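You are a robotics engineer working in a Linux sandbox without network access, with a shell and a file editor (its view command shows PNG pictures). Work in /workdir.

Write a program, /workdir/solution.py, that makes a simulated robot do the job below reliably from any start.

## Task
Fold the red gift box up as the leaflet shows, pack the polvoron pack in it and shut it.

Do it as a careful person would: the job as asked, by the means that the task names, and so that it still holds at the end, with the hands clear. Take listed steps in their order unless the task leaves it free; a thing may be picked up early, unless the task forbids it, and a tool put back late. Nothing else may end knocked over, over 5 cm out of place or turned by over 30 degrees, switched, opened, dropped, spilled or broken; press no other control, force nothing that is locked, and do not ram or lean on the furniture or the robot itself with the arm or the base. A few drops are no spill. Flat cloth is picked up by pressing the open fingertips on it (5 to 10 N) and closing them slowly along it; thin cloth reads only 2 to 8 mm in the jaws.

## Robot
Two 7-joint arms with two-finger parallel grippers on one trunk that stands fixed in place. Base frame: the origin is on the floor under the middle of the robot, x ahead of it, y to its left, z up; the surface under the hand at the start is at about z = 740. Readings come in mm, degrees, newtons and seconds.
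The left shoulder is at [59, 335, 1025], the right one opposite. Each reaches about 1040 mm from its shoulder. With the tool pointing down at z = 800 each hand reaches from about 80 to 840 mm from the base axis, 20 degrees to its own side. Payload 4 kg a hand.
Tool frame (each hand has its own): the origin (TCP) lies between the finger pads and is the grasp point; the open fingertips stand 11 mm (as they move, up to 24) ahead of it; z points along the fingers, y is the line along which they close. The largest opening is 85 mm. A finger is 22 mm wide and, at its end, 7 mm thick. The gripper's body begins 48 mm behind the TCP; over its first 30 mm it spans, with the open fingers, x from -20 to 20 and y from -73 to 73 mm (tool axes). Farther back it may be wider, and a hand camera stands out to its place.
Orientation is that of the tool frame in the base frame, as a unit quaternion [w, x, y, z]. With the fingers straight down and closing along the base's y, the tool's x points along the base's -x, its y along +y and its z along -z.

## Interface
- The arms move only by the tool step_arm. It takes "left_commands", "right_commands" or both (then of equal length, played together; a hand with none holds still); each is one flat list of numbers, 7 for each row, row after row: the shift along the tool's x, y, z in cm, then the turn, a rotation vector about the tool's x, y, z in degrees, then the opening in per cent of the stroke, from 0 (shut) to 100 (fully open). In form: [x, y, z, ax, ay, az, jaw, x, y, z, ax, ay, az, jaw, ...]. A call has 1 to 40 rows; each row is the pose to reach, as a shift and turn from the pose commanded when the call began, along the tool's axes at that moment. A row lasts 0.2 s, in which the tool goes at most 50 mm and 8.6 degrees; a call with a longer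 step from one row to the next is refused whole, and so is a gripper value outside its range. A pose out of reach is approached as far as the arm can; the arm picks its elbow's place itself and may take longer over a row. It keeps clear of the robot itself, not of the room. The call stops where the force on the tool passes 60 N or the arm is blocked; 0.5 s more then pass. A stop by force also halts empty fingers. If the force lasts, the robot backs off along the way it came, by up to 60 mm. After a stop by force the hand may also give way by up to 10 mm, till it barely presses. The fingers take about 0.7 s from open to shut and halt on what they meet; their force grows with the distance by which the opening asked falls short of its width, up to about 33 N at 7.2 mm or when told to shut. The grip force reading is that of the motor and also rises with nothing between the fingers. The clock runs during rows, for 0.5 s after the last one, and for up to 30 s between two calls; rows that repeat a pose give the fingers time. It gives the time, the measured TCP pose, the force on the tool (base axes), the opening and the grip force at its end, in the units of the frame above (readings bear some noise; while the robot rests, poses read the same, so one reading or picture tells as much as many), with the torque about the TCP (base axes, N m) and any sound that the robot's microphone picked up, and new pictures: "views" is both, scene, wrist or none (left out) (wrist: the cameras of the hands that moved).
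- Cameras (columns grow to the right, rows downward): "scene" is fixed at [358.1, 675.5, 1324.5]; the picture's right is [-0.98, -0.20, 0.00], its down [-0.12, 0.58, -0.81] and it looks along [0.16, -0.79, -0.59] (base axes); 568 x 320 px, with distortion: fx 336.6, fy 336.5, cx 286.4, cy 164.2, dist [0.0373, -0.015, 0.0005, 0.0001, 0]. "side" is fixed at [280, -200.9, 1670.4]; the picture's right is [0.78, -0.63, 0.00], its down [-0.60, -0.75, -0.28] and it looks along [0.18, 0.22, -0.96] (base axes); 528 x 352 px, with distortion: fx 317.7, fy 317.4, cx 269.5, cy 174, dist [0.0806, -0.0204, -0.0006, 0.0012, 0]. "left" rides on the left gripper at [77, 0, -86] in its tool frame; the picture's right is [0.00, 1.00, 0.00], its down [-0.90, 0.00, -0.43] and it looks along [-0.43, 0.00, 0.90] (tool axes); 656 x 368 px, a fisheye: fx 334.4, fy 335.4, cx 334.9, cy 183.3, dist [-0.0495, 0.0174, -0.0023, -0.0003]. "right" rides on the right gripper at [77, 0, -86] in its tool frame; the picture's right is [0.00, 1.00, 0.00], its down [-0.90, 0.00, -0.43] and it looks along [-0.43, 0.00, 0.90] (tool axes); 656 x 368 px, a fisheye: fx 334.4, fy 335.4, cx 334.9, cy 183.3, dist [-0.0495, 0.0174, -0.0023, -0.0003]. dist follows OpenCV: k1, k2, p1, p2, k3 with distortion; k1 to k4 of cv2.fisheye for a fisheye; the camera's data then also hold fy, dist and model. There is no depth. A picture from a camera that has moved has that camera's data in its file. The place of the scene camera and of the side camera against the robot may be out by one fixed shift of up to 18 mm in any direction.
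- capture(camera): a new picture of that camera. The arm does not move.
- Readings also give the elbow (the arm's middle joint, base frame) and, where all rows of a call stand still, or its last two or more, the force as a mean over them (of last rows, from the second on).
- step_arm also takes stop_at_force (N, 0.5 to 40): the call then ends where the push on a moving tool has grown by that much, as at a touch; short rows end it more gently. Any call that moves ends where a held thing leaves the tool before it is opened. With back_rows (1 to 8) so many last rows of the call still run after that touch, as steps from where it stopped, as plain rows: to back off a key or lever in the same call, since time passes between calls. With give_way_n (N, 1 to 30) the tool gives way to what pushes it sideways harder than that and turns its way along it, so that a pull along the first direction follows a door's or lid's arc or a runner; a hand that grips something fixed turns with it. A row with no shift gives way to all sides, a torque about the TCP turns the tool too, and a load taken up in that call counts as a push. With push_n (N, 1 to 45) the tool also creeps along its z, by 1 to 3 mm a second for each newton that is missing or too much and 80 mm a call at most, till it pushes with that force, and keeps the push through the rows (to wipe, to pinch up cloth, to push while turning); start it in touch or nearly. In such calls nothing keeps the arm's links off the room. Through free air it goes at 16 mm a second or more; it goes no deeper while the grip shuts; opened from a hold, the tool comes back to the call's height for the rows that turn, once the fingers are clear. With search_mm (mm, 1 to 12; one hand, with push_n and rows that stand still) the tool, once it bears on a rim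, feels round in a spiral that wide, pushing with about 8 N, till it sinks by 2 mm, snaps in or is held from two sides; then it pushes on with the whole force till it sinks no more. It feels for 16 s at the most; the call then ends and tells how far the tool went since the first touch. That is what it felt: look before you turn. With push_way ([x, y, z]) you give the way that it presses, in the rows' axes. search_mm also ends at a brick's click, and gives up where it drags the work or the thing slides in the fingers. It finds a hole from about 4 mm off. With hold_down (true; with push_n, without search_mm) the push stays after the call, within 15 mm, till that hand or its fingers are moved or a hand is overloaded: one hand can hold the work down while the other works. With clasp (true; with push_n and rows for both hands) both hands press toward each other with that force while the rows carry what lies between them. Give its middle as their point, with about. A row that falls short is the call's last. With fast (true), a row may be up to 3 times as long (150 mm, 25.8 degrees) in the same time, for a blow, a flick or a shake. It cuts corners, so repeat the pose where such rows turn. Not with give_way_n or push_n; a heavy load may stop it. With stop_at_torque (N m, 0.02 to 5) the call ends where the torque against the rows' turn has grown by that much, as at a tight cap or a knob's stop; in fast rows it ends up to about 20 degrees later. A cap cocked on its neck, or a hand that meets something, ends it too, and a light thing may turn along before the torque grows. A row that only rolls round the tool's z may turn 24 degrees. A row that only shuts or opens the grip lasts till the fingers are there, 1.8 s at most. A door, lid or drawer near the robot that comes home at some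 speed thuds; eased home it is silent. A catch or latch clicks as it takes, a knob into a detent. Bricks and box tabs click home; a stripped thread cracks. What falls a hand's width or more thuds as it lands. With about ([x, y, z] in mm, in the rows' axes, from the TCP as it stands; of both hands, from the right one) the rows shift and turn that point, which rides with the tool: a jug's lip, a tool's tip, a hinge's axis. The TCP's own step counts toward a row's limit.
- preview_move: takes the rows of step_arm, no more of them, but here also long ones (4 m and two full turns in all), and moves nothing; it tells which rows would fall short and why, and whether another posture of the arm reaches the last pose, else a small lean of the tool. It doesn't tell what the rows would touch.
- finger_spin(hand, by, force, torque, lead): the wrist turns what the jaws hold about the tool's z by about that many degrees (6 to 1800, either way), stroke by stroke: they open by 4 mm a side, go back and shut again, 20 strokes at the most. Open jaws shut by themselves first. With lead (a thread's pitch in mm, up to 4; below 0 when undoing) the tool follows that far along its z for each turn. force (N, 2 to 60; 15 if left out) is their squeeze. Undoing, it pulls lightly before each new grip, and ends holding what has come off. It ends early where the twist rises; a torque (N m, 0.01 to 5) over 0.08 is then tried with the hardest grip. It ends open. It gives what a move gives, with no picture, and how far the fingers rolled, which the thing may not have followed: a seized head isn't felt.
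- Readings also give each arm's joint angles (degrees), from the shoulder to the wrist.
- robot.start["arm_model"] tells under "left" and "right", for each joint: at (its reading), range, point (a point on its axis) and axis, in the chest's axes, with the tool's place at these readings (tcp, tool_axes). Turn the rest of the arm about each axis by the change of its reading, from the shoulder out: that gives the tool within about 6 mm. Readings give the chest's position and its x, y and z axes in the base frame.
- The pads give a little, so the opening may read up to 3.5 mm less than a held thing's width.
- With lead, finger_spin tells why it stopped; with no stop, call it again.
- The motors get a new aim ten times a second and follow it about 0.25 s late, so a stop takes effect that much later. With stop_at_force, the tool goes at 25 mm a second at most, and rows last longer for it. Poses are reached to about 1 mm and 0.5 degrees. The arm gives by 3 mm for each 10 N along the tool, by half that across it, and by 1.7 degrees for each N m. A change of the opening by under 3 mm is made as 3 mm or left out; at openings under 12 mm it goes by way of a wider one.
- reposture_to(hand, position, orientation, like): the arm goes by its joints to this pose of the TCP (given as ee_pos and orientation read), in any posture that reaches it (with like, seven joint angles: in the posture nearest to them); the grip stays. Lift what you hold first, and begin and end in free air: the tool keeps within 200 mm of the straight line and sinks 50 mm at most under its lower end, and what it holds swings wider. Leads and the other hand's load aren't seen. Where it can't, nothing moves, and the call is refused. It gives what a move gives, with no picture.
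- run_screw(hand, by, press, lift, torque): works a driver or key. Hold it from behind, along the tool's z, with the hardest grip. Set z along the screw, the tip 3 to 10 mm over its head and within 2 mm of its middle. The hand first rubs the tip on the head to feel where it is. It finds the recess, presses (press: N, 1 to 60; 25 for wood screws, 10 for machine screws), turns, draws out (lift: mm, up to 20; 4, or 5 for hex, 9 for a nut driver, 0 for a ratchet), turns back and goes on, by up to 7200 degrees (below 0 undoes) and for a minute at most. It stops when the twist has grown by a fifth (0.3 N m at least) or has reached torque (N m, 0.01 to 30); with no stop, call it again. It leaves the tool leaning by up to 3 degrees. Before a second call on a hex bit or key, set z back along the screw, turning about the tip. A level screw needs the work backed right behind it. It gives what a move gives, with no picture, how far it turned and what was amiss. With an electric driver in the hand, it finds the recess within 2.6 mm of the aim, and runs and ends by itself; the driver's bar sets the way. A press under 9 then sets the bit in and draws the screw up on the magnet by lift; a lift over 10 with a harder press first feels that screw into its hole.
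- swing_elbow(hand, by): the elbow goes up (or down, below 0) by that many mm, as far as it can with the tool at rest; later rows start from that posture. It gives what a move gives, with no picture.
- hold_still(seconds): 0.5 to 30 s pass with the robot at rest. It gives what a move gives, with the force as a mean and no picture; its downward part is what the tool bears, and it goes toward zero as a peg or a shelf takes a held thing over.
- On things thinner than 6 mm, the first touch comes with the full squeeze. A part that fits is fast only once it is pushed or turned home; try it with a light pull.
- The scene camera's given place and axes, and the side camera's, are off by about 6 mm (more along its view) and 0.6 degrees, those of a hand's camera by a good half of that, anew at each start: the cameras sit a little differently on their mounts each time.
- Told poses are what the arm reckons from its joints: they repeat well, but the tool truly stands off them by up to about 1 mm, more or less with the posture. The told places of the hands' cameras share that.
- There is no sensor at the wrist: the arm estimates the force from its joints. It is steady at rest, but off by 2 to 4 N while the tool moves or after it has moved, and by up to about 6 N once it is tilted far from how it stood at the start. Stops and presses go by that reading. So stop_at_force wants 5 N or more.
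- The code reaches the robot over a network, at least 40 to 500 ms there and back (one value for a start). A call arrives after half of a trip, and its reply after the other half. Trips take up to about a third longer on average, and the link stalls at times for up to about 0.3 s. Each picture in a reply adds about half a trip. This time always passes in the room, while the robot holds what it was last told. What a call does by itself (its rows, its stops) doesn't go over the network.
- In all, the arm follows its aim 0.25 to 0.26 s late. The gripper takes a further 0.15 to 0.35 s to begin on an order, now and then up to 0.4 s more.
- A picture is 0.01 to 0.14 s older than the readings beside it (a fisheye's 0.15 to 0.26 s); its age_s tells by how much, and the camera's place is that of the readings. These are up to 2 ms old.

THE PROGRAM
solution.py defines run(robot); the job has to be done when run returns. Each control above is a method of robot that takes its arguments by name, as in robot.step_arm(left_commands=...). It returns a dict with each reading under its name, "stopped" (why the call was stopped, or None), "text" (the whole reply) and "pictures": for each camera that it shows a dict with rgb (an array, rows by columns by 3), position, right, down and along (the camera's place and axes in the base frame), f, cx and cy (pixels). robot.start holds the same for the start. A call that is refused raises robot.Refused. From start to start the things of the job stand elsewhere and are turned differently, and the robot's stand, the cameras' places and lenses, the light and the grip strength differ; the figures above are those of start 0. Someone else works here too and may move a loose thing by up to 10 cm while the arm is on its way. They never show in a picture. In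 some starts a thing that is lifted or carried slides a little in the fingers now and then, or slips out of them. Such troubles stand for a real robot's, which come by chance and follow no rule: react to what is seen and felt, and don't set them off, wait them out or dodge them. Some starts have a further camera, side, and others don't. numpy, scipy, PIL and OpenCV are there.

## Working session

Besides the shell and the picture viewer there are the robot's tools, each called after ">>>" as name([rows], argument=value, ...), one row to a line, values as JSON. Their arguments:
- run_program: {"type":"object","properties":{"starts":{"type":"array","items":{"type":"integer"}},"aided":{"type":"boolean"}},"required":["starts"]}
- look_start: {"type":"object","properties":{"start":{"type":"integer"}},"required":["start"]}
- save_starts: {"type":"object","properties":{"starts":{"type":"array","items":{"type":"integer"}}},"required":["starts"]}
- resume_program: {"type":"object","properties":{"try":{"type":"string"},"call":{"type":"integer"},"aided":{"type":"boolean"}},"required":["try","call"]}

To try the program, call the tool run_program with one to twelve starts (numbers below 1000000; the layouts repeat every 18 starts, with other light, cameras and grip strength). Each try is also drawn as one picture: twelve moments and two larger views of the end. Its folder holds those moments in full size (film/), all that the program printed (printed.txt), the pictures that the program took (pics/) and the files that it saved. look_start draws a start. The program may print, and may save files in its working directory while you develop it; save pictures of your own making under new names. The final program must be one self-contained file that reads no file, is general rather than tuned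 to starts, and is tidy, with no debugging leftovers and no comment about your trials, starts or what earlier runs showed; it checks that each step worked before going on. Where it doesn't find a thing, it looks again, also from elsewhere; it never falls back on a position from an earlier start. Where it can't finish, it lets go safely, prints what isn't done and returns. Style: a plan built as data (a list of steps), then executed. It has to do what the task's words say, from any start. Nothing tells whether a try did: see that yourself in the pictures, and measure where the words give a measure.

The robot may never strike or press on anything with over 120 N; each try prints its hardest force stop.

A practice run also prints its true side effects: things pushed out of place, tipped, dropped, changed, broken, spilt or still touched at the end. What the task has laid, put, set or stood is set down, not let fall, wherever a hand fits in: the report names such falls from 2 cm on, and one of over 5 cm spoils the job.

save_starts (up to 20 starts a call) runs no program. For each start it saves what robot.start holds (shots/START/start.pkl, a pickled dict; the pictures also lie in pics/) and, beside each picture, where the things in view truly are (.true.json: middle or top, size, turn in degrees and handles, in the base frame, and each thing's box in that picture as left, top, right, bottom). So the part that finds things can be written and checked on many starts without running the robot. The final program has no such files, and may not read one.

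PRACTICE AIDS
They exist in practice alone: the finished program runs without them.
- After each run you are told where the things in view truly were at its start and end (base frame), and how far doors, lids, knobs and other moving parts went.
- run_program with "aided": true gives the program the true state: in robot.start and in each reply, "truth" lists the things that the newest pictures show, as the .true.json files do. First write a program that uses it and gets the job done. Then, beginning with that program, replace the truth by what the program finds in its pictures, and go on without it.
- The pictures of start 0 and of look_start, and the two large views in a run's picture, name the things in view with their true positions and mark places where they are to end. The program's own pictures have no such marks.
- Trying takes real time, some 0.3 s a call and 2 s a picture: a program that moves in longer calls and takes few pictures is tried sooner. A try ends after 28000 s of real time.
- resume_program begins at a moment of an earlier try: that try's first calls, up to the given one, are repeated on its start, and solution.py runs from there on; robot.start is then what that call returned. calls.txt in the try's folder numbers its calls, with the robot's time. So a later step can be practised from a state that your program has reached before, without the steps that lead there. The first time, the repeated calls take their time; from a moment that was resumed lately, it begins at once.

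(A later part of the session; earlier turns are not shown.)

```bash
cd /workdir && cat src/e_steps.py src/f_plan.py
```

```text
# ---------------------------------------------------------------- finding and arranging things

ACROSS = (405.0, 25.0, 0.0)      # the box's place for raising the long walls: lid to the left
FACING = (405.0, 130.0, -90.0)   # its place for the rest: front wall toward the robot
PARKING = (450.0, -270.0, 0.0)   # where the pack waits
SHOULDERS = {"left": (59, 335, 1025), "right": (59, -335, 1025)}


def take_stand(job):
    for hand, side in SIDES.items():
        tip = Tip((440, 80 - 220 * side, 290), 0, opening=job.arms.state[hand][6])
        job.square_elbow(hand, job.frame(0, 0).state(hand, tip))


def survey(job):
    """Looks over the table, from further places while the box or the pack is missing."""
    views, found = job.views_from(440, 80, 0, 290, 220), False
    for lookout in ((400, 80, 180, 290, 220), (440, -40, 0, 300, 260), (420, 200, 180, 300, 280)):
        views = views[-4:] + job.views_from(*lookout)
        job.known.update(x=450, y=100)
        found = job.locate(views, reach=(150, 375))
        if job.spot_pack(views, (450, 0), (220, 500)) and found:
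            return
    raise Trouble("the pack isn't to be seen" if found else "the box isn't to be seen")


def feel_table(job):
    """Touches the box's floor for the table's height."""
    hand = "left" if job["y"] > -50 else "right"
    tip = Tip((0, 0, 25), -job["yaw"])
    job.approach({hand: tip})
    job.move(hand, tip.moved(0, 0, -40), step=2, stop_at_force=8)
    felt = job.arms.state[hand][2] - CARD
    if not job.arms.reading["stopped"] or abs(felt - job["z"]) > 15:
        raise Trouble("the box's floor wasn't felt")
    job.known["z"] = TABLE if abs(felt - TABLE) < 3 else felt   # the arm's reading is no finer
    job.loose = SEATS


def calibrate(job):
    """Finds how the cameras sit on the hands, from several views of the flat blank."""
    x, y = job["x"], job["y"] + 45
    views = []
    for lookout in ((x + 70, y, 0, 210), (x, y, 0, 120, 130), (x, y, 180, 120, 130), (x - 70, y, 180, 210)):
        views += job.views_from(*lookout)
    result = fit(views, job.known, {**POSE, **SEATS})
    if result.outline < 0.85:
        raise Trouble("the views of the blank disagree")
    job.known, job.loose = result.values, {}


def is_at(frame, place, within=16.0, turned=7.0):
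    return np.hypot(*(frame.origin[:2] - place[:2])) < within and abs(wrap(frame.yaw - place[2])) < turned


def handier(hand, tips, frame):
    """Of several equal ways to hold the hand, the one that leaves its wrist most room to turn."""
    return min(tips, key=lambda tip: abs(frame.state(hand, tip)[3] - ROLL_MIDDLE[hand]))


def carry(job, tips, frames, **options):
    """Takes the hands along with a frame that passes through `frames`."""
    ways = {hand: [frame.state(hand, tip) for frame in frames] for hand, tip in tips.items()}
    for hand, way in ways.items():
        for before, state in zip([job.arms.state[hand]] + way, way):
            state[3] = wrap(state[3], before[3])
    job.arms.follow(ways, swing=6, **options)


def slide_blank(job, place):
    """Shifts the blank and turns it part of the way, a fingertip in each of two opposite notches."""
    middle = np.array([0, 45, 0])
    start = job.box.origin + turn(EZ, job["yaw"]) @ middle
    goal = job.frame(*place).origin + turn(EZ, place[2]) @ middle
    swing = wrap(place[2] - job["yaw"])
    swing /= abs(swing) // 72 + 1
    if np.linalg.norm(goal - start) > 60 and abs(swing) > 20:
        swing = 0
    stations = [(start + (goal - start) * k, job["yaw"]) for k in (0, 0.5)]
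    stations += [(goal, job["yaw"] + swing * k) for k in np.linspace(0, 1, 8)]
    frames = [Frame(at - turn(EZ, yaw) @ middle, yaw) for at, yaw in stations]

    def notches(corner, gap, height):
        at = np.multiply(corner, (142 + gap, 62 + gap))
        return {hand: handier(hand, [Tip((*(side * at), height), a) for a in (90, -90)], frames[4])
                for hand, side in SIDES.items()}

    def room(corner):
        """How far the wrists stay from the ends of their reach and from crossing, less the way that
        fingertips go forward where the table's edge may be."""
        wrists = {hand: np.array([frame.state(hand, tip)[:3] for frame in frames]) + (0, 0, 333)
                  for hand, tip in notches(corner, 0, 0).items()}
        spans = np.concatenate([np.linalg.norm(wrists[hand] - SHOULDERS[hand], axis=1) for hand in HANDS])
        apart = (wrists["left"] - wrists["right"])[:, 1].min()
        forward = sum(np.diff(np.minimum(wrist[:, 0], 345)).clip(0).sum() for wrist in wrists.values())
        return min(spans.min() - 245, 725 - spans.max(), apart / 2, 20) - forward / 6

    corner = max(((1, 1), (1, -1), (-1, 1), (-1, -1)), key=room)
    job.approach(notches(corner, 9, 70))
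    job.together({hand: [tip] for hand, tip in notches(corner, 9, 8).items()})
    job.together({hand: [notches(corner, gap, -2)[hand] for gap in (9, 2)] for hand in HANDS}, step=4)
    carry(job, notches(corner, 2, -2), frames, step=10, stop_at_force=20)
    job.known.update(x=frames[-1].origin[0], y=frames[-1].origin[1], yaw=frames[-1].yaw)


def front_grip(job, reach, opening, azimuth=0):
    """Fingers astride the front wall, their tips `reach` from its hinge."""
    at = np.array([-25, -51, CARD / 2]) + upright(180 - job["front"]) * reach
    return Tip(at, azimuth, 90 - job["front"], -90, opening)


def slide_box(job, place):
    """Takes the box by its front wall and slides it to the place."""
    start, goal = job.box, job.frame(*place)
    swing = np.clip(wrap(goal.yaw - start.yaw), -100, 100)
    frames = [Frame(start.origin + (goal.origin - start.origin) * k, start.yaw + swing * k)
              for k in np.linspace(0, 1, 9)]
    azimuth = handier("right", [front_grip(job, 0, 0, a) for a in (0, 180)], frames[4]).azimuth
    job.approach({"right": front_grip(job, 70, 26, azimuth)})
    job.move("right", front_grip(job, 28, 26, azimuth), step=15)
    job.move("right", front_grip(job, 28, 0, azimuth), hold=3)
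    carry(job, {"right": front_grip(job, 28, 0, azimuth)}, frames, step=20)
    job.known.update(x=goal.origin[0], y=goal.origin[1], yaw=frames[-1].yaw)
    job.move("right", front_grip(job, 28, 22, azimuth), hold=2)
    job.move("right", front_grip(job, 75, 22, azimuth), step=20)


def bring(job, place):
    """Slides the box until it is seen to lie at the place."""
    for _ in range(5):
        if is_at(job.box, place):
            return
        (slide_box if job["front"] > 60 else slide_blank)(job, place)
        job.look()
    raise Trouble("the box doesn't follow the hands")


# ---------------------------------------------------------------- the pack

def pack_grip(job, hand, height, opening, frame):
    return handier(hand, [Tip((0, 0, height), a, opening=opening) for a in (0, 180)], frame)


def find_pack(job):
    """Looks for the pack where it was, then over the whole table."""
    for lookout in ((400, -100, 180, 290, 200), (440, -60, 0, 290, 220), (420, 200, 180, 300, 250)):
        if job.spot_pack(job.views_from(*lookout), (450, 0), (220, 500)):
            return
    raise Trouble("the pack isn't to be seen")


def take_pack(job):
    """Grips the pack once it is seen to lie under the jaws; returns the hand and the pack's frame."""
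    if job.pack is None:
        find_pack(job)
    hand = "right" if job.pack.origin[1] < 200 else "left"
    job.approach({hand: pack_grip(job, hand, 110, 70, job.pack)}, job.pack)
    for _ in range(4):
        before = job.pack
        if not job.spot_pack(job.capture([hand]), before.origin[:2], (130, 130)):
            raise Trouble("the pack isn't where it was")
        low = job.arms.state[hand][2] < job["z"] + 75
        if low and is_at(job.pack, (*before.origin[:2], before.yaw), 4, 4):
            break
        job.move(hand, pack_grip(job, hand, 65, 70, job.pack), frame=job.pack, hold=2)
    else:
        raise Trouble("the pack doesn't lie still")
    start, job.pack = job.pack, None
    job.move(hand, pack_grip(job, hand, 11, 70, start), frame=start, step=5, stop_at_force=10)
    if job.arms.reading["stopped"]:
        raise Trouble("a finger met something on its way down")
    job.move(hand, pack_grip(job, hand, 11, PACK_WIDTH - 3, start), frame=start, hold=3)
    if job.arms.width(hand) < PACK_WIDTH - 2:
        raise Trouble("the jaws missed the pack")
    return hand, start


def move_pack(job, goal, over_wall=False):
    """Carries the pack low over the table to the goal frame and sets it down there."""
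    hand, start = take_pack(job)

    def held(x, lift, frame=goal):
        return frame.state(hand, pack_grip(job, hand, 11 + lift, PACK_WIDTH - 3, frame).moved(x, 0, 0))

    way = [held(0, 12, start)]
    if over_wall and is_at(start, (*goal.origin[:2], start.yaw), 190):
        way = [held(0, 66, start), held(0, 66)]
    elif over_wall:
        beside = 190 * np.sign((start.origin - goal.origin) @ level(goal.yaw))
        way += [held(beside, 12), held(beside, 66), held(0, 66)]
    job.arms.follow({hand: [*way, held(0, 12)]}, step=20, swing=6, hold=0, carrying=True)
    job.arms.follow({hand: [held(0, 0)]}, step=4)
    job.move(hand, pack_grip(job, hand, 11, 60, goal), frame=goal, hold=3)
    job.move(hand, *(pack_grip(job, hand, z, 60, goal) for z in (25, 110)), frame=goal, step=15, hold=2)
    job.spot_pack(job.capture([hand]), goal.origin[:2], (60, 60))


def park_pack(job):
    move_pack(job, job.frame(*PARKING))


def is_parked(job):
    return job.pack is not None and job.pack.origin[1] + 68 * abs(sin(job.pack.yaw)) < -235


def pack_box(job):
    move_pack(job, Frame(job.box.origin + CARD * EZ, job["yaw"]), over_wall=True)


def is_packed(job):
    if job.pack is None:
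        return False
    x, y, _ = turn(EZ, -job["yaw"]) @ (job.pack.origin - job.box.origin)
    return abs(x) < 12 and abs(y) < 16 and abs(sin(job.pack.yaw - job["yaw"])) < 0.15


# ---------------------------------------------------------------- the long walls

def end_ears(side, angle):
    return {f"{side} {wall} ear": angle for wall in ("front", "back")}


def hands_at(side):
    """The hand on that side of the box, and the other."""
    return (side, "left" if side == "right" else "right")


def pry(job, hand, edge, inward, length):
    """Sets shut fingertips against the edge of a flat flap and lifts it by friction."""
    def tip(depth, height, lean=0.0):
        return Tip(np.r_[edge, height] + level(inward) * depth, inward, lean, inward + 180, spot=(11, 0))

    radius = length - 7
    job.move(hand, tip(-7, 20), tip(-7, 4), tip(-7, 1), tip(-7, -2))
    job.move(hand, tip(7, -2), step=3)
    job.move(hand, *(tip(length - radius * cos(a), radius * sin(a) - 1.5, a / 2) for a in range(5, 51, 5)), step=4)
    job.move(hand, tip(-15, 35, 25), step=15)


def lift_tuck(job):
    hold = Tip((0, 150, 25), 90, 35, -90, 85)
    job.approach({"left": Tip((0, 255, 60), -90), "right": hold.moved(0, -20, 35)})
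    job.move("right", hold)
    job.move("right", hold.moved(0, 0, -31), step=6)
    pry(job, "left", (0, 248), -90, 45)
    job.move("right", hold.moved(0, -10, 15), step=15)


FLOOR_HOLD = Tip((-25, -5, 20), -90, 35, 90, 85)   # the left hand's open fingertips, over the floor


def lift_front(job):
    job.approach({"left": FLOOR_HOLD.moved(0, 15, 40), "right": Tip((-25, -120, 60), 90)})
    job.move("left", FLOOR_HOLD)
    job.move("left", FLOOR_HOLD.moved(0, 0, -21), step=6)
    pry(job, "right", (-25, -102), 90, 51)
    job.move("left", FLOOR_HOLD, step=15)


def raise_front(job):
    """Folds the front wall nearly flat onto the floor, so that it springs back to upright."""
    def sweep(angle):
        tip = Tip((0, 0, 0), 0, np.interp(angle, (60, 140), (50, 35)), -90)
        x, y, _ = tip.axes.T
        push = upright(90 - angle)
        at = (-25, -51, CARD / 2) + upright(180 - angle) * 42 - push * (7 * abs(y @ push) + CARD / 2)
        return tip._replace(at=at).above(1 + 7 * abs(y[2]))

    under = Tip((-25, -99, 6.5), 0, 50, -90)
    job.approach({"left": FLOOR_HOLD.moved(0, 15, 40), "right": under.moved(0, -25, 55)})
    job.together({"left": [FLOOR_HOLD], "right": [under.moved(0, -21, 24)]})
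    job.move("left", FLOOR_HOLD.moved(0, 0, -21), step=6)
    job.move("right", under.moved(0, -16, 0), under, *map(sweep, range(20, 141, 10)), step=10)
    job.move("left", FLOOR_HOLD.moved(0, 10, -5), FLOOR_HOLD.moved(0, 35, -5), FLOOR_HOLD.moved(0, 35, -18), step=10)
    job.move("right", sweep(150), sweep(182 + 5 * job.attempt), step=6)
    job.move("right", *map(sweep, range(150, 69, -10)), step=12)
    job.together({"left": [FLOOR_HOLD.moved(0, 45, 20)], "right": [sweep(70).moved(0, -20, 30)]}, step=20)


def raise_back(job):
    """Takes the lid and, by it, folds the back wall far over, so that it springs back to upright."""
    def lid(wall, slope, opening=0, reach=75):
        at = (0, 51, CARD / 2) + upright(wall) * 52.2 + upright(slope) * reach
        return Tip(at, 0, 90 - slope, 90, opening)

    def scoop(y, z, lean=55):
        return Tip((0, y, z), 0, lean, 90, 50, (0, -25))

    flat = job["back"] < 30
    rest = job["back"], job["back"] + job["lid"]
    job.approach({"left": scoop(270, 60) if flat else lid(*rest, 50, 170), "right": front_grip(job, 70, 30)})
    job.move("right", front_grip(job, 25, 30), step=20)
    job.move("right", front_grip(job, 25, 0), hold=3)
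    if flat:
        job.move("left", scoop(265, 30), scoop(262, 7), scoop(235, 7), scoop(232, 25), scoop(222, 55, 60),
                 scoop(171, 41, 64), step=10)
        job.move("left", Tip((0, 171, 42), 0, 64, 90), hold=4)
        job.move("left", lid(45, 45), lid(80, 65), step=12, hold=0)
    else:
        job.move("left", lid(*rest, 50), step=15)
        job.move("left", lid(*rest), hold=4)
    if job.arms.width("left") < 0.5:
        raise Trouble("the jaws missed the lid")
    job.move("left", lid(110, 80), lid(125, 85), step=12)
    job.move("right", front_grip(job, 25, 70), hold=2)
    job.move("right", front_grip(job, 90, 70), Tip((0, -270, 150), 0, 25, -90, 30))
    job.move("left", lid(150, 95), lid(165, 102), lid(180, 110), step=10)
    job.move("left", lid(190, 114), step=10)
    with suppress(Trouble):   # a stop by force only means that the wall can go no further
        job.move("left", lid(198 + 4 * job.attempt, 117), step=5)
    job.move("left", lid(150, 95), lid(125, 82), lid(105, 72), lid(86, 58, 0, 72), step=12)
    job.move("left", lid(86, 58, 30, 72), hold=3)
    job.move("left", lid(86, 58, 30, 165))


# ---------------------------------------------------------------- the ends

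def lift_end(job, side):
    hand, other = hands_at(side)
    s, outward = SIDES[side], 90 - 90 * SIDES[side]
    hold = Tip((s * 112, -22, 15), -90, 30, outward + 180)
    job.approach({other: hold.moved(-s * 25, 0, 80), hand: Tip((s * 225, -22, 80), outward + 180, 15, outward)})
    job.move(other, hold)
    job.move(other, hold.moved(0, 0, -24), step=6)
    pry(job, hand, (s * 198, -22), outward + 180, 53)
    job.together({other: [hold.moved(-s * 40, 0, 85)], hand: [Tip((s * 230, -22, 90), outward + 180, 25, outward)]})


def floor_hold(side, height):
    """The other hand's shut fingertips over the floor, leaning away from the end that is worked on."""
    away = 90 + 90 * SIDES[side]
    return Tip((-SIDES[side] * 20, -12, height), away, 20, away, spot=(11, 0))


def hold_floor(job, side, working_tip):
    hand, other = hands_at(side)
    job.approach({other: floor_hold(side, 90), hand: working_tip})
    job.move(other, floor_hold(side, 10))
    job.move(other, floor_hold(side, -6), step=6)


def fold_ears(job, side):
    """Sweeps both ears of an end far inward, so that they spring back to square."""
    hand, other = hands_at(side)
    s = SIDES[side]

    def sweep(wall, angle, gap=0.0):
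        f = 1 if wall == "back" else -1
        up, inward = upright(90 - f * (90 - job[wall])), upright(90 + f * job[wall])
        at = (s * 88.4, f * 51, CARD / 2) + up * 12
        at = at + (s * EX * cos(angle) + inward * sin(angle)) * np.interp(angle, (0, 90, 150), (38, 31, 39))
        lean = np.interp(angle, (0, 50), (53, 42)) if wall == "back" else 42
        away = np.interp(angle, (120, 170), (12, 20) if wall == "back" else (0, -10))
        tip = Tip(at, -90, lean, 90 - 90 * s - s * away)
        return tip.touching(inward * cos(angle) - s * EX * sin(angle), gap).above(np.interp(angle, (0, 50), (16, 9)))

    hold_floor(job, side, sweep("front", -48, 6).moved(s * 45, 0, 60))
    for wall, f in (("front", -1), ("back", 1)):
        start, end = sweep(wall, -48, 6), sweep(wall, 75)
        job.move(hand, start.moved(s * 45, f * 10, 60), start.moved(s * 30, f * 12, 0), start)
        job.move(hand, *(sweep(wall, a) for a in (*range(-30, 151, 15), 168)), step=10)
        job.move(hand, *(sweep(wall, a) for a in range(150, 74, -15)), end.moved(s * 40, 0, 10),
                 end.moved(s * 70, 0, 60), step=20)
    job.move(other, floor_hold(side, 90), step=20)


def lock_end(job, side):
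    """Rolls an end's outer wall, top and inner wall over the ears and presses its tab home."""
    hand, other = hands_at(side)
    s, outward = SIDES[side], 90 - 90 * SIDES[side]

    def ray(angle):
        return np.array([s * cos(angle), 0, sin(angle)])

    def outer(x, z, lean, opening):
        """The outer finger's tip at x, z."""
        return Tip((s * x, 0, z), -90, lean, outward, opening, (0, -s * opening / 2))

    def behind(wall, bend, reach, lean, opening, finger=1):
        """A finger's tip (1: the inner one) under the inner wall, which is bent against the outer."""
        tip = Tip((0, 0, 0), -90, lean, outward, opening, (0, finger * s * (opening / 2 + 3.5)))
        push = ray(wall + bend + 90)
        at = (s * 90.8, 0, CARD / 2) + 52 * ray(wall) + 4.7 * ray(wall + bend / 2) + reach * ray(wall + bend)
        return tip._replace(at=at - push * (CARD / 2 + 3.5 * abs(tip.axes[:, 1] @ push)))

    def against(wall):
        """Shut fingers behind the outer wall."""
        return Tip((s * 90.8, 0, CARD / 2) + 44 * ray(wall), -90, 50, outward).touching(ray(wall + 90))

    def astride(z, opening, x=88.4):
        return Tip((s * x, 0, z), -90, opening=opening)

    def height(of):
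        return job.arms.measured(of, 0)[2] - job["z"]

    # Pinching the far ears and drawing them down holds the box, and both long walls upright.
    wall = job[f"{side} outer"]
    job.approach({other: astride(70, 36, -90), hand: outer(215, 100, 45, 0) if wall < 80 else astride(80, 0)})
    # The pads have to slip on the outer wall as the tab is pressed home, so a strong hand eases off.
    squeeze = np.interp(job.arms.grip(hand), (17, 32), (0, 3))
    job.move(other, astride(17, 36, -90), step=15)
    job.move(other, astride(17, 0, -89), hold=3)
    if job.arms.width(other) < 0.5:
        raise Trouble("the jaws missed the far ears")
    job.move(other, astride(4, 0, -89), step=6)
    job.move(other, astride(height(other) - 9, 0, -89), step=6)
    if wall < 12:
        job.move(hand, outer(225, 45, 50, 30), outer(210, 6.5, 50, 30))
        job.move(hand, outer(184, 6.5, 50, 30), behind(8, 22, 27, 50, 30, -1), behind(25, 32, 27, 50, 30, -1),
                 behind(42, 42, 27, 45, 30, -1), step=10)
        job.move(hand, behind(25, 25, 30, 50, 30, -1), outer(185, 25, 50, 30), outer(215, 35, 50, 30), step=15)
    if wall < 80:
        # The crease beside the outer wall has to give before the next one, so it is ironed first.
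        job.move(hand, outer(215, 35, 50, 0), outer(215, 22, 50, 0), step=20)
        job.move(hand, outer(170, 16, 50, 0), *map(against, range(30, 91, 15)), step=10)
        job.move(hand, outer(98, 59, 45, 0), outer(91, 62, 40, 0), outer(87, 59, 28, 0), outer(86, 53, 12, 0), step=4)
        job.move(hand, outer(86, 43, 0, 0), step=4, hold=2)
        job.move(hand, outer(88, 62, 10, 0), outer(115, 70, 30, 0), outer(150, 45, 45, 44), step=15)
        job.move(hand, behind(60, 62, 35, 45, 45), behind(72, 70, 33, 42, 48), outer(93, 42, 35, 44),
                 outer(92.5, 42, 18, 37), outer(92.5, 38, 0, 31), step=10)
    else:
        job.move(hand, outer(96, 70, 0, 31), outer(96, 38, 0, 31), step=10)
    job.known.update(end_ears(side, 90), front=90, back=90)
    job.move(other, astride(height(other), 30, -88), hold=2)   # the long walls have to give again
    job.move(other, astride(90, 30, -88), step=20)
    job.move(hand, outer(92.5, 24, 0, 25), outer(92.5, 11, 0, 25), step=6, hold=2)
    job.move(hand, outer(92.5, 12, 0, 18), astride(16, squeeze), step=6, hold=4)
    job.move(hand, astride(-11, squeeze), step=4, hold=3)
    job.move(hand, astride(12, 30), step=6, hold=3)
    job.move(hand, astride(100, 30), step=20)


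# ---------------------------------------------------------------- the lid

LID_HINGE = np.array([0, 51, 53.0])


def lid_grip(hand, slope, opening, back=0.0):
    """Fingers astride the tuck and the lid, which stands at `slope`; the hand leans to its own side."""
    s = SIDES[hand]
    body = upright(slope) * cos(15) + s * EX * sin(15)
    return Tip.along(LID_HINGE + upright(slope) * 82 - s * 22 * EX + body * back, body, -s * EX, opening)


def take_lid(job, hand):
    """Pinches the lid from above and returns its slope."""
    slope = max(job["back"] + job["lid"], 58 if hand == "left" else 80)
    bent = sin(job["tuck"]) if job["tuck"] > 25 else 0   # the jaws have to pass the tuck's edge

    def wide(slope, back=0.0):
        return lid_grip(hand, slope, 55 + 30 * bent, back).moved(*upright(slope + 90) * 22 * bent)

    job.approach({hand: wide(slope + 10, 80).moved(0, -20, 20)})
    job.move(hand, wide(slope, 75), wide(slope))
    job.move(hand, lid_grip(hand, slope, 0), hold=3)
    if job.arms.width(hand) < 0.5:
        raise Trouble("the jaws missed the lid")
    return slope


def fold_wing(job, side):
    """Holds the lid upright and sweeps a wing flat onto it, so that it springs back to square."""
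    hand, other = hands_at(side)
    s, slope = SIDES[side], 84 if side == "right" else 80
    up, inward = upright(slope), upright(slope + 90)

    def sweep(angle, gap=0.0):
        tilt = np.interp(angle, (60, 170), (0, 25))
        body = (up + s * EX) / np.sqrt(2) * cos(tilt) + inward * sin(tilt)
        at = LID_HINGE + s * 82.4 * EX + up * 66 + (s * EX * cos(angle) + inward * sin(angle)) * 32
        return Tip.along(at, body, inward).touching(inward * cos(angle) - s * EX * sin(angle), gap)

    start, end = sweep(0, 10), sweep(75)
    job.approach({hand: start.moved(s * 70, 0, 30)})
    take_lid(job, other)
    job.move(other, lid_grip(other, slope, 0), step=12)
    job.move(hand, start.moved(s * 40, 0, 0), start)
    job.move(hand, *map(sweep, range(0, 181, 15)), step=10)
    job.move(hand, *map(sweep, range(165, 74, -15)), end.moved(s * 50, 0, 10), end.moved(s * 100, 0, 50), step=20)
    job.move(other, lid_grip(other, slope, 40), hold=3)
    job.move(other, lid_grip(other, slope, 40, 85))


def shut_lid(job):
    """The left hand holds the lid half shut while the right bends the tuck in; then both press."""
    def clamp(lean, back=0.0):
        """One open finger behind the back wall, the other on the lid."""
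        return Tip((0, 52 + back, 44), 0, lean, 90, 68, (0, -34))

    def bend(edge, angle):
        """The side of the shut fingers against the tuck's edge."""
        body, push = EX * sin(35) + upright(90 - angle) * cos(35), upright(180 - angle)
        return Tip.along(edge - body * 14 + push * 11, body, push)

    def tuck_edge(slope, angle):
        return LID_HINGE + upright(slope) * 99.6 + upright(slope + angle) * 45

    job.ready({"left": clamp(47)})
    slope = take_lid(job, "right")
    job.move("right", *(lid_grip("right", a, 0) for a in np.linspace(slope, 142, 5)[1:]), step=12)
    job.move("left", clamp(25, 25).moved(-110, 0, 110), clamp(38, 25).moved(0, 0, 40), clamp(47, 12))
    job.move("left", clamp(47), step=4)
    job.move("right", lid_grip("right", 139, 85), hold=3)
    job.move("right", lid_grip("right", 125, 85)._replace(at=lid_grip("right", 139, 85).at + upright(122) * 85))
    start = bend(tuck_edge(139, 13) + upright(143) * 15, 30)
    job.move("right", start.moved(0, -30, 50), start)
    job.move("right", bend(tuck_edge(139, 13), 30), bend(tuck_edge(140, 30), 29), bend(tuck_edge(141, 50), 25),
             bend(tuck_edge(141, 70), 17), bend(tuck_edge(141, 90), 8), bend(np.array([0, -42, 73]), 0), step=5)
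    job.together({"left": [clamp(32)], "right": [bend(np.array([0, -44.5, 71]), -6)]}, swing=3)
    job.move("left", clamp(26), swing=3)
    job.move("right", bend(np.array([0, -70, 75]), -6))
    job.move("left", clamp(13), swing=3)
    press = Tip((10, -32, 80), -90, 35, 0)
    job.move("right", press.moved(0, -38, 20), press)
    job.move("right", press.moved(0, 0, -28), step=5)
    job.together({"left": [clamp(20, 10).moved(0, 0, 10), clamp(25, 30).moved(-50, 0, 100)],
                  "right": [press.moved(30, 0, 40)]})


def press_lid(job):
    tip = Tip((0, -36, 75), -90)
    job.approach({"right": tip})
    job.move("right", tip.moved(0, 0, -28), step=4, hold=2)
    job.move("right", tip, step=6)


# ---------------------------------------------------------------- the plan

class Step(NamedTuple):
    """`act` works on the box at `place`, once the earlier steps that it `needs` still hold. A look
    then tells which of the `outcomes` (fold angles) came about, and `check` whether that will do."""
    goal: str
    act: Callable
    place: tuple = None
    outcomes: tuple = None
    check: Callable = None
    needs: tuple = ()


def folded(least, *names):
    """A check that each of the folds has at least that angle."""
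    return lambda job: all(job[name] >= least for name in names)


def end_steps(side):
    """The steps that one end takes: lifting its edge, folding its ears, locking it, folding its wing."""
    chain = [f"{side} {name}" for name in ("outer", "top", "inner")]
    ears, wing = end_ears(side, 88), f"{side} wing"
    lift = Step(f"lift the {side} end's edge", partial(lift_end, side=side), FACING, ({chain[2]: 18},),
                lambda job: sum(job[name] for name in chain) >= 9)
    fold = Step(f"fold the {side} ears in", partial(fold_ears, side=side), FACING, (ears,), folded(70, *ears))
    lock = Step(f"raise and lock the {side} end", partial(lock_end, side=side), FACING,
                (dict(zip(chain, (90, 90, 90))), dict(zip(chain, (53, 40, 55)))),
                lambda job: job.arms.heard("click") and job[chain[0]] >= 84, (lift.goal, fold.goal))
    return lift, fold, lock, Step(f"fold the {side} wing in", partial(fold_wing, side=side), FACING,
                                  ({wing: 91, "lid": -15},), folded(80, wing))


LIFTS, EARS, LOCKS, WINGS = zip(end_steps("right"), end_steps("left"))
PLAN = [
    Step("take a stand", take_stand),
    Step("find the box and the pack", survey),
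    Step("feel the table", feel_table, outcomes=()),
    Step("put the pack aside", park_pack, check=is_parked),
    Step("calibrate the cameras", calibrate, ACROSS),
    Step("lift the tuck's edge", lift_tuck, ACROSS, ({"tuck": 18},),
         lambda job: job["tuck"] >= 9 or job["back"] >= 30),
    Step("lift the front wall's edge", lift_front, ACROSS, ({"front": 18},), folded(9, "front")),
    Step("raise the front wall", raise_front, ACROSS,
         ({"front": 86, "left front ear": -33, "right front ear": -33},), folded(78, "front"),
         ("lift the front wall's edge",)),
    Step("raise the back wall", raise_back, ACROSS,
         ({"back": 85, "lid": -28, "tuck": 5, "left back ear": -40, "right back ear": -40},), folded(78, "back"),
         ("lift the tuck's edge",)),
    *LIFTS, *EARS, *LOCKS,
    Step("put the pack into the box", pack_box, FACING, (), is_packed),
    *WINGS,
    Step("tuck the lid in", shut_lid, FACING,
         ({"lid": 89, "tuck": 90}, {"lid": 30, "tuck": 55}, {"lid": 24, "tuck": 3}), folded(72, "lid"),
         tuple(step.goal for step in WINGS)),
    Step("press the lid shut", press_lid, None, ({"lid": 89},), folded(85, "lid"), ("tuck the lid in",)),
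]
ATTEMPTS = 3


def carry_out(job, step):
    """Tries a step until it is seen to be done."""
    job.arms.sounds.clear()
    for attempt in range(ATTEMPTS):
        if not all(earlier.check(job) or carry_out(job, earlier) for earlier in PLAN if earlier.goal in step.needs):
            return False
        job.attempt, acted = attempt, False
        try:
            if step.place is not None:
                bring(job, step.place)
            step.act(job)
            acted = True
        except Trouble as trouble:
            print(f"Trouble while trying to {step.goal}: {trouble}")
            job.withdraw()
        try:
            if step.outcomes is not None or (step.place is not None and not acted):
                job.look(*step.outcomes or ())
        except Trouble as trouble:
            print(f"Trouble while checking: {trouble}")
            continue
        if step.check(job) if step.check else acted:
            return True
    return False


def run(robot):
    job = Job(robot)
    for number, step in enumerate(PLAN):
        if not carry_out(job, step):
            job.withdraw()
            print("Not done:", "; ".join(left.goal for left in PLAN[number:]))
            return
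    print("The box is folded, packed and shut.")
```

```bash
cd /workdir && cat src/b_model.py src/c_sight.py; cat mk.py dev.py
```

```text
# ---------------------------------------------------------------- the card

CARD = 1.7
PACK_WIDTH, PACK_HEIGHT = 52.0, 26.0


class Panel(NamedTuple):
    """A stiff piece of the blank as it lies flat, hinged to its parent."""
    parent: str
    pivot: tuple
    outward: float
    outline: list


def mirrored(half):
    return half + [(-x, y) for x, y in reversed(half)]


def blank():
    notch = [(10 * cos(a), -102 + 10 * sin(a)) for a in (0, 36, 72)]
    panels = {
        "floor": Panel("", (0, 0), 0, mirrored([(90.8, -51), (90.8, 51)])),
        "front": Panel("floor", (0, -51), -90, mirrored([(88.4, -51), (88.4, -102)] + notch)),
        "back": Panel("floor", (0, 51), 90, mirrored([(88.4, 51), (88.4, 103.2)])),
        "lid": Panel("back", (0, 103.2), 90, mirrored([(82.4, 103.2), (82.4, 202.8)])),
        "tuck": Panel("lid", (0, 202.8), 90, mirrored(
            [(78.5, 202.8), (78.5, 229), (76.5, 236), (71.5, 243.5), (64, 248), (58, 249)])),
    }
    ear = [(88.4, 53), (131.5, 53), (135, 57), (135, 85.3), (110.5, 99.5), (88.4, 100.8)]
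    wing = [(82.4, 105.3), (89, 106.5), (95.3, 109.3), (103.8, 115.5), (112.5, 125.3), (126.3, 147),
            (126.3, 182.8), (82.4, 198)]
    right_half = {
        "outer": ("floor", 90.8, [(90.8, -51), (142.8, -51), (142.8, 51), (90.8, 51)]),
        "top": ("{} outer", 142.8, [(142.8, -48.3), (147.5, -48.3), (147.5, 48.3), (142.8, 48.3)]),
        "inner": ("{} top", 147.5, [(147.5, -48.3), (198, -45.5), (198, 45.5), (147.5, 48.3)]),
        "front ear": ("front", 88.4, [(x, -y) for x, y in ear]),
        "back ear": ("back", 88.4, ear),
        "wing": ("lid", 82.4, wing),
    }
    for side, s in SIDES.items():
        for name, (parent, hinge, outline) in right_half.items():
            panels[f"{side} {name}"] = Panel(parent.format(side), (s * hinge, 0), 90 - 90 * s,
                                             [(s * x, y) for x, y in outline])
    return panels


def rim(outline, spacing=5.0):
    """Points round an outline, and the outline's direction at each."""
    points, directions = [], []
    for a, b in zip(np.array(outline), np.roll(outline, -1, axis=0)):
        length = np.linalg.norm(b - a)
        count = max(1, round(length / spacing))
        for k in range(count):
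            points.append([*(a + (b - a) * (k + 0.5) / count), CARD / 2])
            directions.append([*((b - a) / length), 0])
    return np.array(points), np.array(directions)


SIDES = {"left": -1, "right": 1}
PANELS = blank()
FOLDS = [name for name in PANELS if name != "floor"]
RIMS = {name: rim(panel.outline) for name, panel in PANELS.items()}
FACES = {name: np.concatenate([np.linspace(a, b, 5, endpoint=False)
                               for a, b in zip(panel.outline, np.roll(panel.outline, -1, axis=0))])
         for name, panel in PANELS.items()}


def pack_print():
    """Points of the purple, green and red ovals on the pack's top, in the pack's frame."""
    oval = np.array([(r * 11.3 * cos(a), r * 23 * sin(a), PACK_HEIGHT)
                     for r, step in ((0.5, 90), (0.9, 30)) for a in range(0, 360, step)])
    return {"purple": oval + (51.5, 0, 0), "green": oval[np.abs(oval[:, 1]) > 10], "red": oval - (51.5, 0, 0)}


def placed(box):
    """Rotation and shift that take each flat panel to its place in the base frame."""
    places = {"floor": (turn(EZ, box["yaw"]), np.array([box["x"], box["y"], box["z"]]))}
    for name in FOLDS:
        panel = PANELS[name]
        rotation, shift = places[panel.parent]
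        fold, pivot = turn(level(panel.outward - 90), box[name]), np.r_[panel.pivot, CARD / 2]
        places[name] = rotation @ fold, shift + rotation @ (pivot - fold @ pivot)
    return places


def rims(box):
    """Points, directions and face normals along the edges of all panels."""
    parts = [(RIMS[name][0] @ rotation.T + shift, RIMS[name][1] @ rotation.T,
              np.tile(rotation[:, 2], (len(RIMS[name][0]), 1)))
             for name, (rotation, shift) in placed(box).items()]
    return [np.concatenate(part) for part in zip(*parts)]


# ---------------------------------------------------------------- seeing

SEAT = {"dx": 3.0, "dy": 3.0, "dz": 5.0, "rx": 0.4, "ry": 0.4, "rz": 0.4}   # how far a camera may sit off
SEATS = {f"{hand} {name}": spread for hand in HANDS for name, spread in SEAT.items()}
DISC = cv2.getStructuringElement(cv2.MORPH_ELLIPSE, (7, 7))


def sample(image, pixels):
    rows = pixels.reshape(-1, *pixels.shape[-2:]).astype(np.float32)
    return cv2.remap(image, rows[..., 0], rows[..., 1], cv2.INTER_LINEAR).reshape(pixels.shape[:-1])


class View:
    """One picture of a hand's camera."""

    def __init__(self, hand, picture):
        self.hand, self.picture = hand, picture
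        rgb = cv2.GaussianBlur(picture["rgb"].astype(np.float32), (0, 0), 0.7)
        r, g, b = rgb.transpose(2, 0, 1)
        redness = (r - g - 0.5 * (g - b)) / (r + g + 30)
        self.redness = cv2.morphologyEx(redness, cv2.MORPH_CLOSE, DISC)   # the card's cut edges are white
        self.colours = {"red": np.clip((redness - 0.05) / 0.18, 0, 1),
                        "green": np.clip((g - np.maximum(r, b)) / (g + 30) / 0.2, 0, 1),
                        "purple": np.clip((b - np.maximum(g, 0.85 * r)) / (b + 30) / 0.15, 0, 1)}
        dark = cv2.morphologyEx((rgb.max(2) < 55).astype(np.uint8), cv2.MORPH_OPEN, np.ones((3, 3)))
        self.clear = 1 - cv2.dilate(dark, np.ones((13, 13))).astype(np.float32)
        blobs, _ = cv2.findContours((self.redness > 0.15).astype(np.uint8), cv2.RETR_EXTERNAL,
                                    cv2.CHAIN_APPROX_SIMPLE)
        self.card = cv2.drawContours(np.zeros_like(self.clear), blobs, -1, 1, cv2.FILLED)
        self.penalty = (1 - 2 * self.card) * self.clear

    def pixels(self, points, known):
        """Projects base-frame points, with the camera's seat corrected by what is known of it."""
        picture = self.picture
        seat = np.array([known[f"{self.hand} {name}"] for name in SEAT])
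        axes = np.array([picture["right"], picture["down"], picture["along"]])
        local = ((points - picture["position"]) @ axes.T - seat[:3]) @ turn(seat[3:], 1)
        radius = np.hypot(local[..., 0], local[..., 1]) + 1e-9
        angle = np.minimum(np.arctan2(radius, local[..., 2]), 1.5)
        scale = angle * np.polyval([*picture["dist"][::-1], 1], angle ** 2) / radius
        return (local[..., :2] * scale[..., None] * (picture["f"], picture["fy"])
                + (picture["cx"], picture["cy"]))

    def cover(self, known):
        """The part of the picture that the card should cover."""
        mask = np.zeros_like(self.clear)
        faces = [np.c_[FACES[name], np.full(len(FACES[name]), height)] @ rotation.T + shift
                 for name, (rotation, shift) in placed(known).items() for height in (0, CARD)]
        corners = np.round(self.pixels(np.concatenate(faces), known) * 8).astype(np.int32)
        for face in np.split(corners, np.cumsum([len(face) for face in faces])[:-1]):
            cv2.fillPoly(mask, [face], 1, shift=3)
        return mask

    def mismatch(self, known):
        """How many pixels the model and the picture disagree on, beyond a constant."""
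        return float(np.vdot(self.cover(known), self.penalty))

    def overlap(self, known):
        """Pixels that are card in both the model and the picture, and in either of them."""
        cover, card = self.cover(known) > 0, self.card > 0
        blobs = cv2.connectedComponents(card.astype(np.uint8))[1]
        card &= np.isin(blobs, blobs[cover])
        return np.array([self.clear[cover & card].sum(), self.clear[cover | card].sum()])

    def edges(self, known, reach):
        """Matches the model's outline with the card's, which may lie `reach` pixels off."""
        points, directions, faces = rims(known)
        at = self.pixels(points, known)
        along = self.pixels(points + directions, known) - at
        length = np.linalg.norm(along, axis=1)
        normal = along[:, ::-1] * (1, -1) / (length[:, None] + 1e-9)
        cover, beside = self.cover(known), np.arange(3, 6)[:, None, None] * normal
        ahead, behind = sample(cover, at + beside).max(0), sample(cover, at - beside).max(0)
        normal = normal * np.where(ahead < behind, 1, -1)[:, None]
        face = np.sign(((self.pixels(points + faces, known) - at) * normal).sum(1)) * CARD / 2
        at = self.pixels(points + faces * face[:, None], known)

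        steps = np.arange(-reach - 3, reach + 3.01, 0.5)[:, None]
        line = at + steps[..., None] * normal
        redness, clear = sample(self.redness, line), sample(self.clear, line)
        fall = redness[4:-8] - redness[8:-4]
        plausible = (redness[:-12] > 0.17) & (redness[12:] < 0.13) & (clear[12:] > 0.5)
        score = fall * plausible * np.exp(-0.5 * (steps[6:-6] / reach) ** 2)
        best = score.argmax(0)
        near = np.abs(np.arange(len(fall))[:, None] - best) <= 3
        weight = np.maximum(fall - 0.3 * fall[best, np.arange(len(best))], 0) * near + 1e-9
        target = at + normal * ((weight * steps[6:-6]).sum(0) / weight.sum(0))[:, None]
        shows = (np.minimum(ahead, behind) < 0.1) & (length > 0.25) & (clear[len(steps) // 2 + 6] > 0.9)
        return Edges(self, shows, face[shows], normal[shows], target[shows], score.max(0)[shows] > 0.03)


class Edges(NamedTuple):
    """The rim points that should show against the background in a view, and where they were found."""
    view: View
    shows: np.ndarray
    face: np.ndarray
    normal: np.ndarray
    target: np.ndarray
    found: np.ndarray

    def misses(self, known, points, faces):
        at = self.view.pixels(points[self.shows] + faces[self.shows] * self.face[:, None], known)
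        return ((at - self.target) * self.normal).sum(1)


class Fit(NamedTuple):
    """Values of the model, and the shares of the card's outline and area that they explain."""
    values: dict
    outline: float
    area: float

    @property
    def is_good(self):
        return self.outline > 0.5 and self.area > 0.93


def fit(views, guess, spread, reaches=(14, 10, 7, 5, 3, 3)):
    """Moves the values named in `spread` (their likely errors) till model and pictures agree."""
    names, prior = list(spread), 1 / np.array(list(spread.values()), float) ** 2
    known = dict(guess)

    def misses(values):
        points, _, faces = rims(values)
        return np.concatenate([e.misses(values, points, faces) for e in edges])

    for reach in reaches:
        edges = [view.edges(known, reach) for view in views]
        found = np.concatenate([e.found for e in edges])
        miss = misses(known)
        slopes = np.array([(misses({**known, name: known[name] + 0.05}) - miss) / 0.05 for name in names]).T
        away = np.array([known[name] - guess[name] for name in names])
        change = np.zeros(len(names))
        for _ in range(5):
            weight = 0.5 * found / (1 + ((miss + slopes @ change) / (0.4 * reach)) ** 2) ** 2
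            system = slopes.T @ (slopes * weight[:, None]) + np.diag(prior)
            change = -np.linalg.solve(system, slopes.T @ (weight * miss) + prior * away)
        known.update({name: known[name] + step for name, step in zip(names, change)})
    hits = (found & (np.abs(miss + slopes @ change) < 1.5)).sum()
    both, either = sum(view.overlap(known) for view in views)
    return Fit(known, hits / max(len(miss), 60), both / max(either, 1))


def mismatch(views, values):
    return sum(view.mismatch(values) for view in views)


def explain(views, guesses, spread, folds):
    """The best fit from the guesses, the likeliest first; the `folds` named may stand at any angle."""
    cost = partial(mismatch, views)

    def better(result, rival):
        return rival if rival.area > result.area + 0.005 else result

    def improved(result):
        for name in folds:
            angles = range(-50 if name.endswith(("ear", "lid")) else 0, 91, 10)
            other = min(({**result.values, name: angle} for angle in angles), key=cost)
            if cost(other) < cost(result.values) - 100:
                result = better(result, fit(views, other, spread))
        return result

    fits = [fit(views, guess, spread) for guess in guesses]
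    best = improved(reduce(better, fits))
    return best if best.area > 0.97 else reduce(better, map(improved, fits), best)


def relocated(views, guess, reach):
    """The guess, shifted by up to `reach` and turned to where it covers the card best."""
    cost = partial(mismatch, views)

    def settled(values):
        for step in (30, 15, 6):
            before = None
            while values is not before:
                before = values
                values = min([values] + [{**values, name: values[name] + sign * size} for sign in (-1, 1)
                                         for name, size in (("x", step), ("y", step), ("yaw", step / 3))], key=cost)
        return values

    xs, ys = (guess[name] + np.arange(-far, far + 1, 75) for name, far in zip("xy", reach))
    rough = [min(({**guess, "x": x, "y": y, "yaw": wrap(guess["yaw"] + swing)} for x in xs for y in ys), key=cost)
             for swing in range(0, 360, 30)]
    return min(map(settled, [guess, *sorted(rough, key=cost)[:5]]), key=cost)


class Match(NamedTuple):
    """The sum and the median of how well a thing's colours match (0 to 1) if it lies in a frame."""
    score: float
    quality: float
    frame: Frame


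def search(views, known, marks, centre, reach, cell):
    """Finds a thing by its `marks` (points in its frame, by colour) within `reach` of `centre`."""
    def best_place(centre, reach, cell, yaw):
        x, y = np.meshgrid(*(c + np.arange(-r, r + cell / 2, cell) for c, r in zip(centre, reach)))
        places = np.c_[x.ravel(), y.ravel(), np.full(x.size, known["z"])]
        matches = []
        for colour, points in marks.items():
            points = places[:, None] + points @ turn(EZ, yaw).T
            total, weight = 0.003, 0.01
            for view in views:
                pixels = view.pixels(points, known)
                clear = sample(view.clear, pixels)
                total, weight = total + clear * sample(view.colours[colour], pixels), weight + clear
            matches.append((total / weight).mean(1))
        best = np.sum(matches, axis=0).argmax()
        return Match(np.sum(matches, axis=0)[best], np.median(matches, axis=0)[best], Frame(places[best], wrap(yaw)))

    def refined(match):
        for scale in (1, 0.35, 0.12):
            match = max((best_place(match.frame.origin[:2], (cell * scale,) * 2, cell * scale / 3,
                                    match.frame.yaw + 4 * scale * k) for k in range(-3, 4)), key=lambda m: m.score)
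        return match

    rough = sorted((best_place(centre, reach, cell, yaw) for yaw in range(0, 360, 12)), key=lambda m: -m.score)
    return max(map(refined, rough[:10]), key=lambda m: m.score)


# mk.py final | mk.py [RUNDIR STEP] [stop=N] [watch=fn,fn]
import sys,glob,pickle
src=''.join(open(f).read() for f in sorted(glob.glob('/workdir/src/*.py')))
a=[x for x in sys.argv[1:] if '=' not in x]; o=dict(x.split('=') for x in sys.argv[1:] if '=' in x)
if a==['final']: open('/workdir/solution.py','w').write(src); sys.exit()
res=None
if a:
    d=sorted(glob.glob(f'/workdir/runs/{a[0]}*'))[0]; res=pickle.load(open(d+'/saves.pkl','rb'))[int(a[1])]; print('resume',d.split('/')[-1],'call',res['n'])
    if 'step' in o: res['step']=int(o['step'])
open('/workdir/solution.py','w').write(src+f"\nRES={res!r}\nSTOP={o.get('stop')}\nWATCH={o['watch'].split(',') if 'watch' in o else None}\nSPLIT={o.get('split',0)}\nSIDE={o.get('side',0)}\nTRIES={o.get('tries',3)}\nCAMS={o.get('cams','side').split(',')}\n"+open('/workdir/dev.py').read())


# ======== dev hook (not part of the final file)
import pickle,time,sys
np.set_printoptions(suppress=True,precision=1,linewidth=220)
NAMES={'left outer wall':'left outer','left wall top':'left top','left inner wall':'left inner','right outer wall':'right outer','right wall top':'right top','right inner wall':'right inner','front wall':'front','back wall':'back','tuck flap':'tuck','left lid wing':'left wing','right lid wing':'right wing'}
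TRACE=[]
import builtins
def print(*a):
    t=' '.join(str(x) for x in a); open('dev.txt','a').write(t+'\n')
    if WATCH or not(t.startswith(('#','  pack')) or 'ok=True' in t or 'left the tool' in t): builtins.print(t[:230])
def short(n): return ''.join(w[0] for w in n.split()).upper() if ' ' in n else n[:2]
class Spy:
    def __init__(s,r): s.r=r; s.start=r.start; s.Refused=r.Refused; s.n=RES['n'] if RES else 0; s.T={}; s.pics=[]; s.log=open('moves.txt','w'); s.clock=0; s.job=None; s.P=None
    def __getattr__(s,name):
        def f(**k):
            try: r=getattr(s.r,name)(**k)
            except s.Refused as e: print('REFUSED',name,e); raise
            s.n+=1; s.clock=r.get('clock',s.clock)
            if name!='capture': s.T={}
            for t in r.get('truth') or []:
                n=t['name']
                if n=='red gift box': s.T.update(x=t['centre'][0],y=t['centre'][1],yaw=t['yaw'],tilt=t['tilt'])
                elif n=='polvoron pack': s.T['pack']=(*t['centre'],t['yaw'],t['tilt'])
                elif 'now' in t: s.T[NAMES.get(n[13:],n[13:])]=t['now']
            if name=='capture': s.pics.append(r['pictures'][k['camera']])
            else:
                j=s.job; fr=sys._getframe(1)
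                while fr.f_code.co_name in('_play','follow','move','together','reposture','carry'): fr=fr.f_back
                out=f"{s.n} t{s.clock:.0f} {fr.f_code.co_name}:{fr.f_lineno}"
                for h in HANDS:
                    if h+'_commands' in k or k.get('hand')==h:
                        w,*xyz=r[h+'_orientation']; A=Rotation.from_quat([*xyz,w]).as_matrix(); B=turn(EZ,-j['yaw'])
                        p=B@(r[h+'_ee_pos']+A[:,2]*tip_ahead(max(0,r[h+'_width']))-j.box.origin)
                        out+=f" {h[0].upper()}{p} F{np.round(B@np.array(r.get(h+'_mean force',r[h+'_contact_force']))).astype(int)} w{r[h+'_width']:.1f} g{r[h+'_grasp_force']:.0f} j{np.round(r[h+'_joint angles']).astype(int)}"
                extra=' '.join(l for l in r['text'].split('\n') if not l.startswith(('left_','right_','chest','clock','stopped','left joints','right joints')))
                s.log.write(out+' '+(r['stopped'] or '')+' '+extra+'\n'); s.log.flush()
                if (r['stopped'] and 'stop_at_force' not in k) or 'out of reach' in extra: print('  !',out,(r['stopped'] or '')[:90],extra[:200])
                if WATCH and fr.f_code.co_name in WATCH and getattr(s.r,'real',True):
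                    for cam in CAMS:
                        try: s.capture(camera=cam)
                        except Exception: pass
                    s.log.write('      '+tline(s.T)+'\n'); TRACE.append((s.n,fr.f_lineno,dict(s.T),{k:v for k,v in r.items() if k.startswith(HANDS)},dict(j.known))); pickle.dump(TRACE,open('trace.pkl','wb'))
            return r
        return f
def tline(T): return ' '.join(f'{short(k)}={v:.0f}' for k,v in T.items() if k in FOLDS and abs(v)>.9)+' box '+' '.join(f"{T[k]:.0f}" for k in('x','y','yaw','tilt') if k in T)
_locate=Job.locate; _spot=Job.spot_pack; _carry=carry_out; _fit=fit; LOOKS=[]; LAST=[None]
def fit(*a,**k): LAST[0]=_fit(*a,**k); LAST.append(LAST[0]); return LAST[0]
def locate(job,views,outcomes=(),**k):
    if SIDE:
        for cam in ('side','scene')[:SIDE]:
            try: job.robot.capture(camera=cam)
            except Exception: pass
    before=dict(job.known); ok=_locate(job,views,outcomes,**k); T=job.robot.T
    r=next((f for f in LAST[1:] if f.values is job.known),LAST[0]); del LAST[1:]
    ch={n for o in outcomes for n in o}
    print(f"  look n{job.robot.n} ok={ok} sh{r.outline:.2f}/{r.area:.2f} box {job['x']:.0f},{job['y']:.0f},{job['yaw']:.0f}",('err '+str(np.array([job['x']-T['x'],job['y']-T['y'],wrap(job['yaw']-T['yaw'])]))) if 'x' in T else '',
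      ' '.join(f"{short(n)}={job[n]:.0f}"+(f"({T[n]:.0f})" if n in T else '') for n in FOLDS if n in ch or abs(job[n]-T.get(n,job[n]))>(2.5 if n in('front','back') else 6)))
    LOOKS.append(dict(n=job.robot.n,views=[(v.hand,v.picture) for v in views],outcomes=outcomes,before=before,after=dict(job.known),truth=dict(T),loose=job.loose)); pickle.dump(LOOKS[-1],open(f'look{job.robot.n:03d}.pkl','wb')); LOOKS.clear()
    return ok
def spot(job,views,*a,**k):
    ok=_spot(job,views,*a,**k); T=job.robot.T
    print('  pack',(np.r_[job.pack.origin[:2],job.pack.yaw] if ok else None),T.get('pack')); return ok
_move=Job.move
def move(job,hand,*tips,**k):
    if SPLIT and sys._getframe(1).f_code.co_name in WATCH:
        for t in tips: _move(job,hand,t,**k)
    else: _move(job,hand,*tips,**k)
Job.move=move
Job.locate=locate; Job.spot_pack=spot
_bring=bring
def bring(job,place):
    if sys._getframe(1).f_locals['attempt']: print('  retry',job.attempt,'n',job.robot.n,sys._getframe(1).f_locals['step'].goal)
    _bring(job,place)
def run(robot):
    spy=Spy(robot); job=spy.job=Job(spy); first=0; saves={}
    global ATTEMPTS
    ATTEMPTS=TRIES
    if RES:
        first=RES['step']; job.known=RES['known']; job.loose=RES['loose']
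        job.pack=RES['pack'] and Frame(np.array(RES['pack'][0]),RES['pack'][1]); job.arms.state={h:np.array(v) for h,v in RES['state'].items()}
    for number,step in list(enumerate(PLAN))[first:STOP]:
        saves[number]=dict(step=number,n=spy.n,known={k:float(v) for k,v in job.known.items()},loose=job.loose,pack=job.pack and (job.pack.origin.tolist(),float(job.pack.yaw)),state={h:v.tolist() for h,v in job.arms.state.items()})
        pickle.dump(saves,open('saves.pkl','wb')); print(f'#{number} {step.goal} n{spy.n} t{spy.clock:.0f}'); spy.log.write(f'#{number} {step.goal}\n')
        if not carry_out(job,step): job.withdraw(); print('NOT DONE',step.goal); return
    print('DONE',spy.clock)
```

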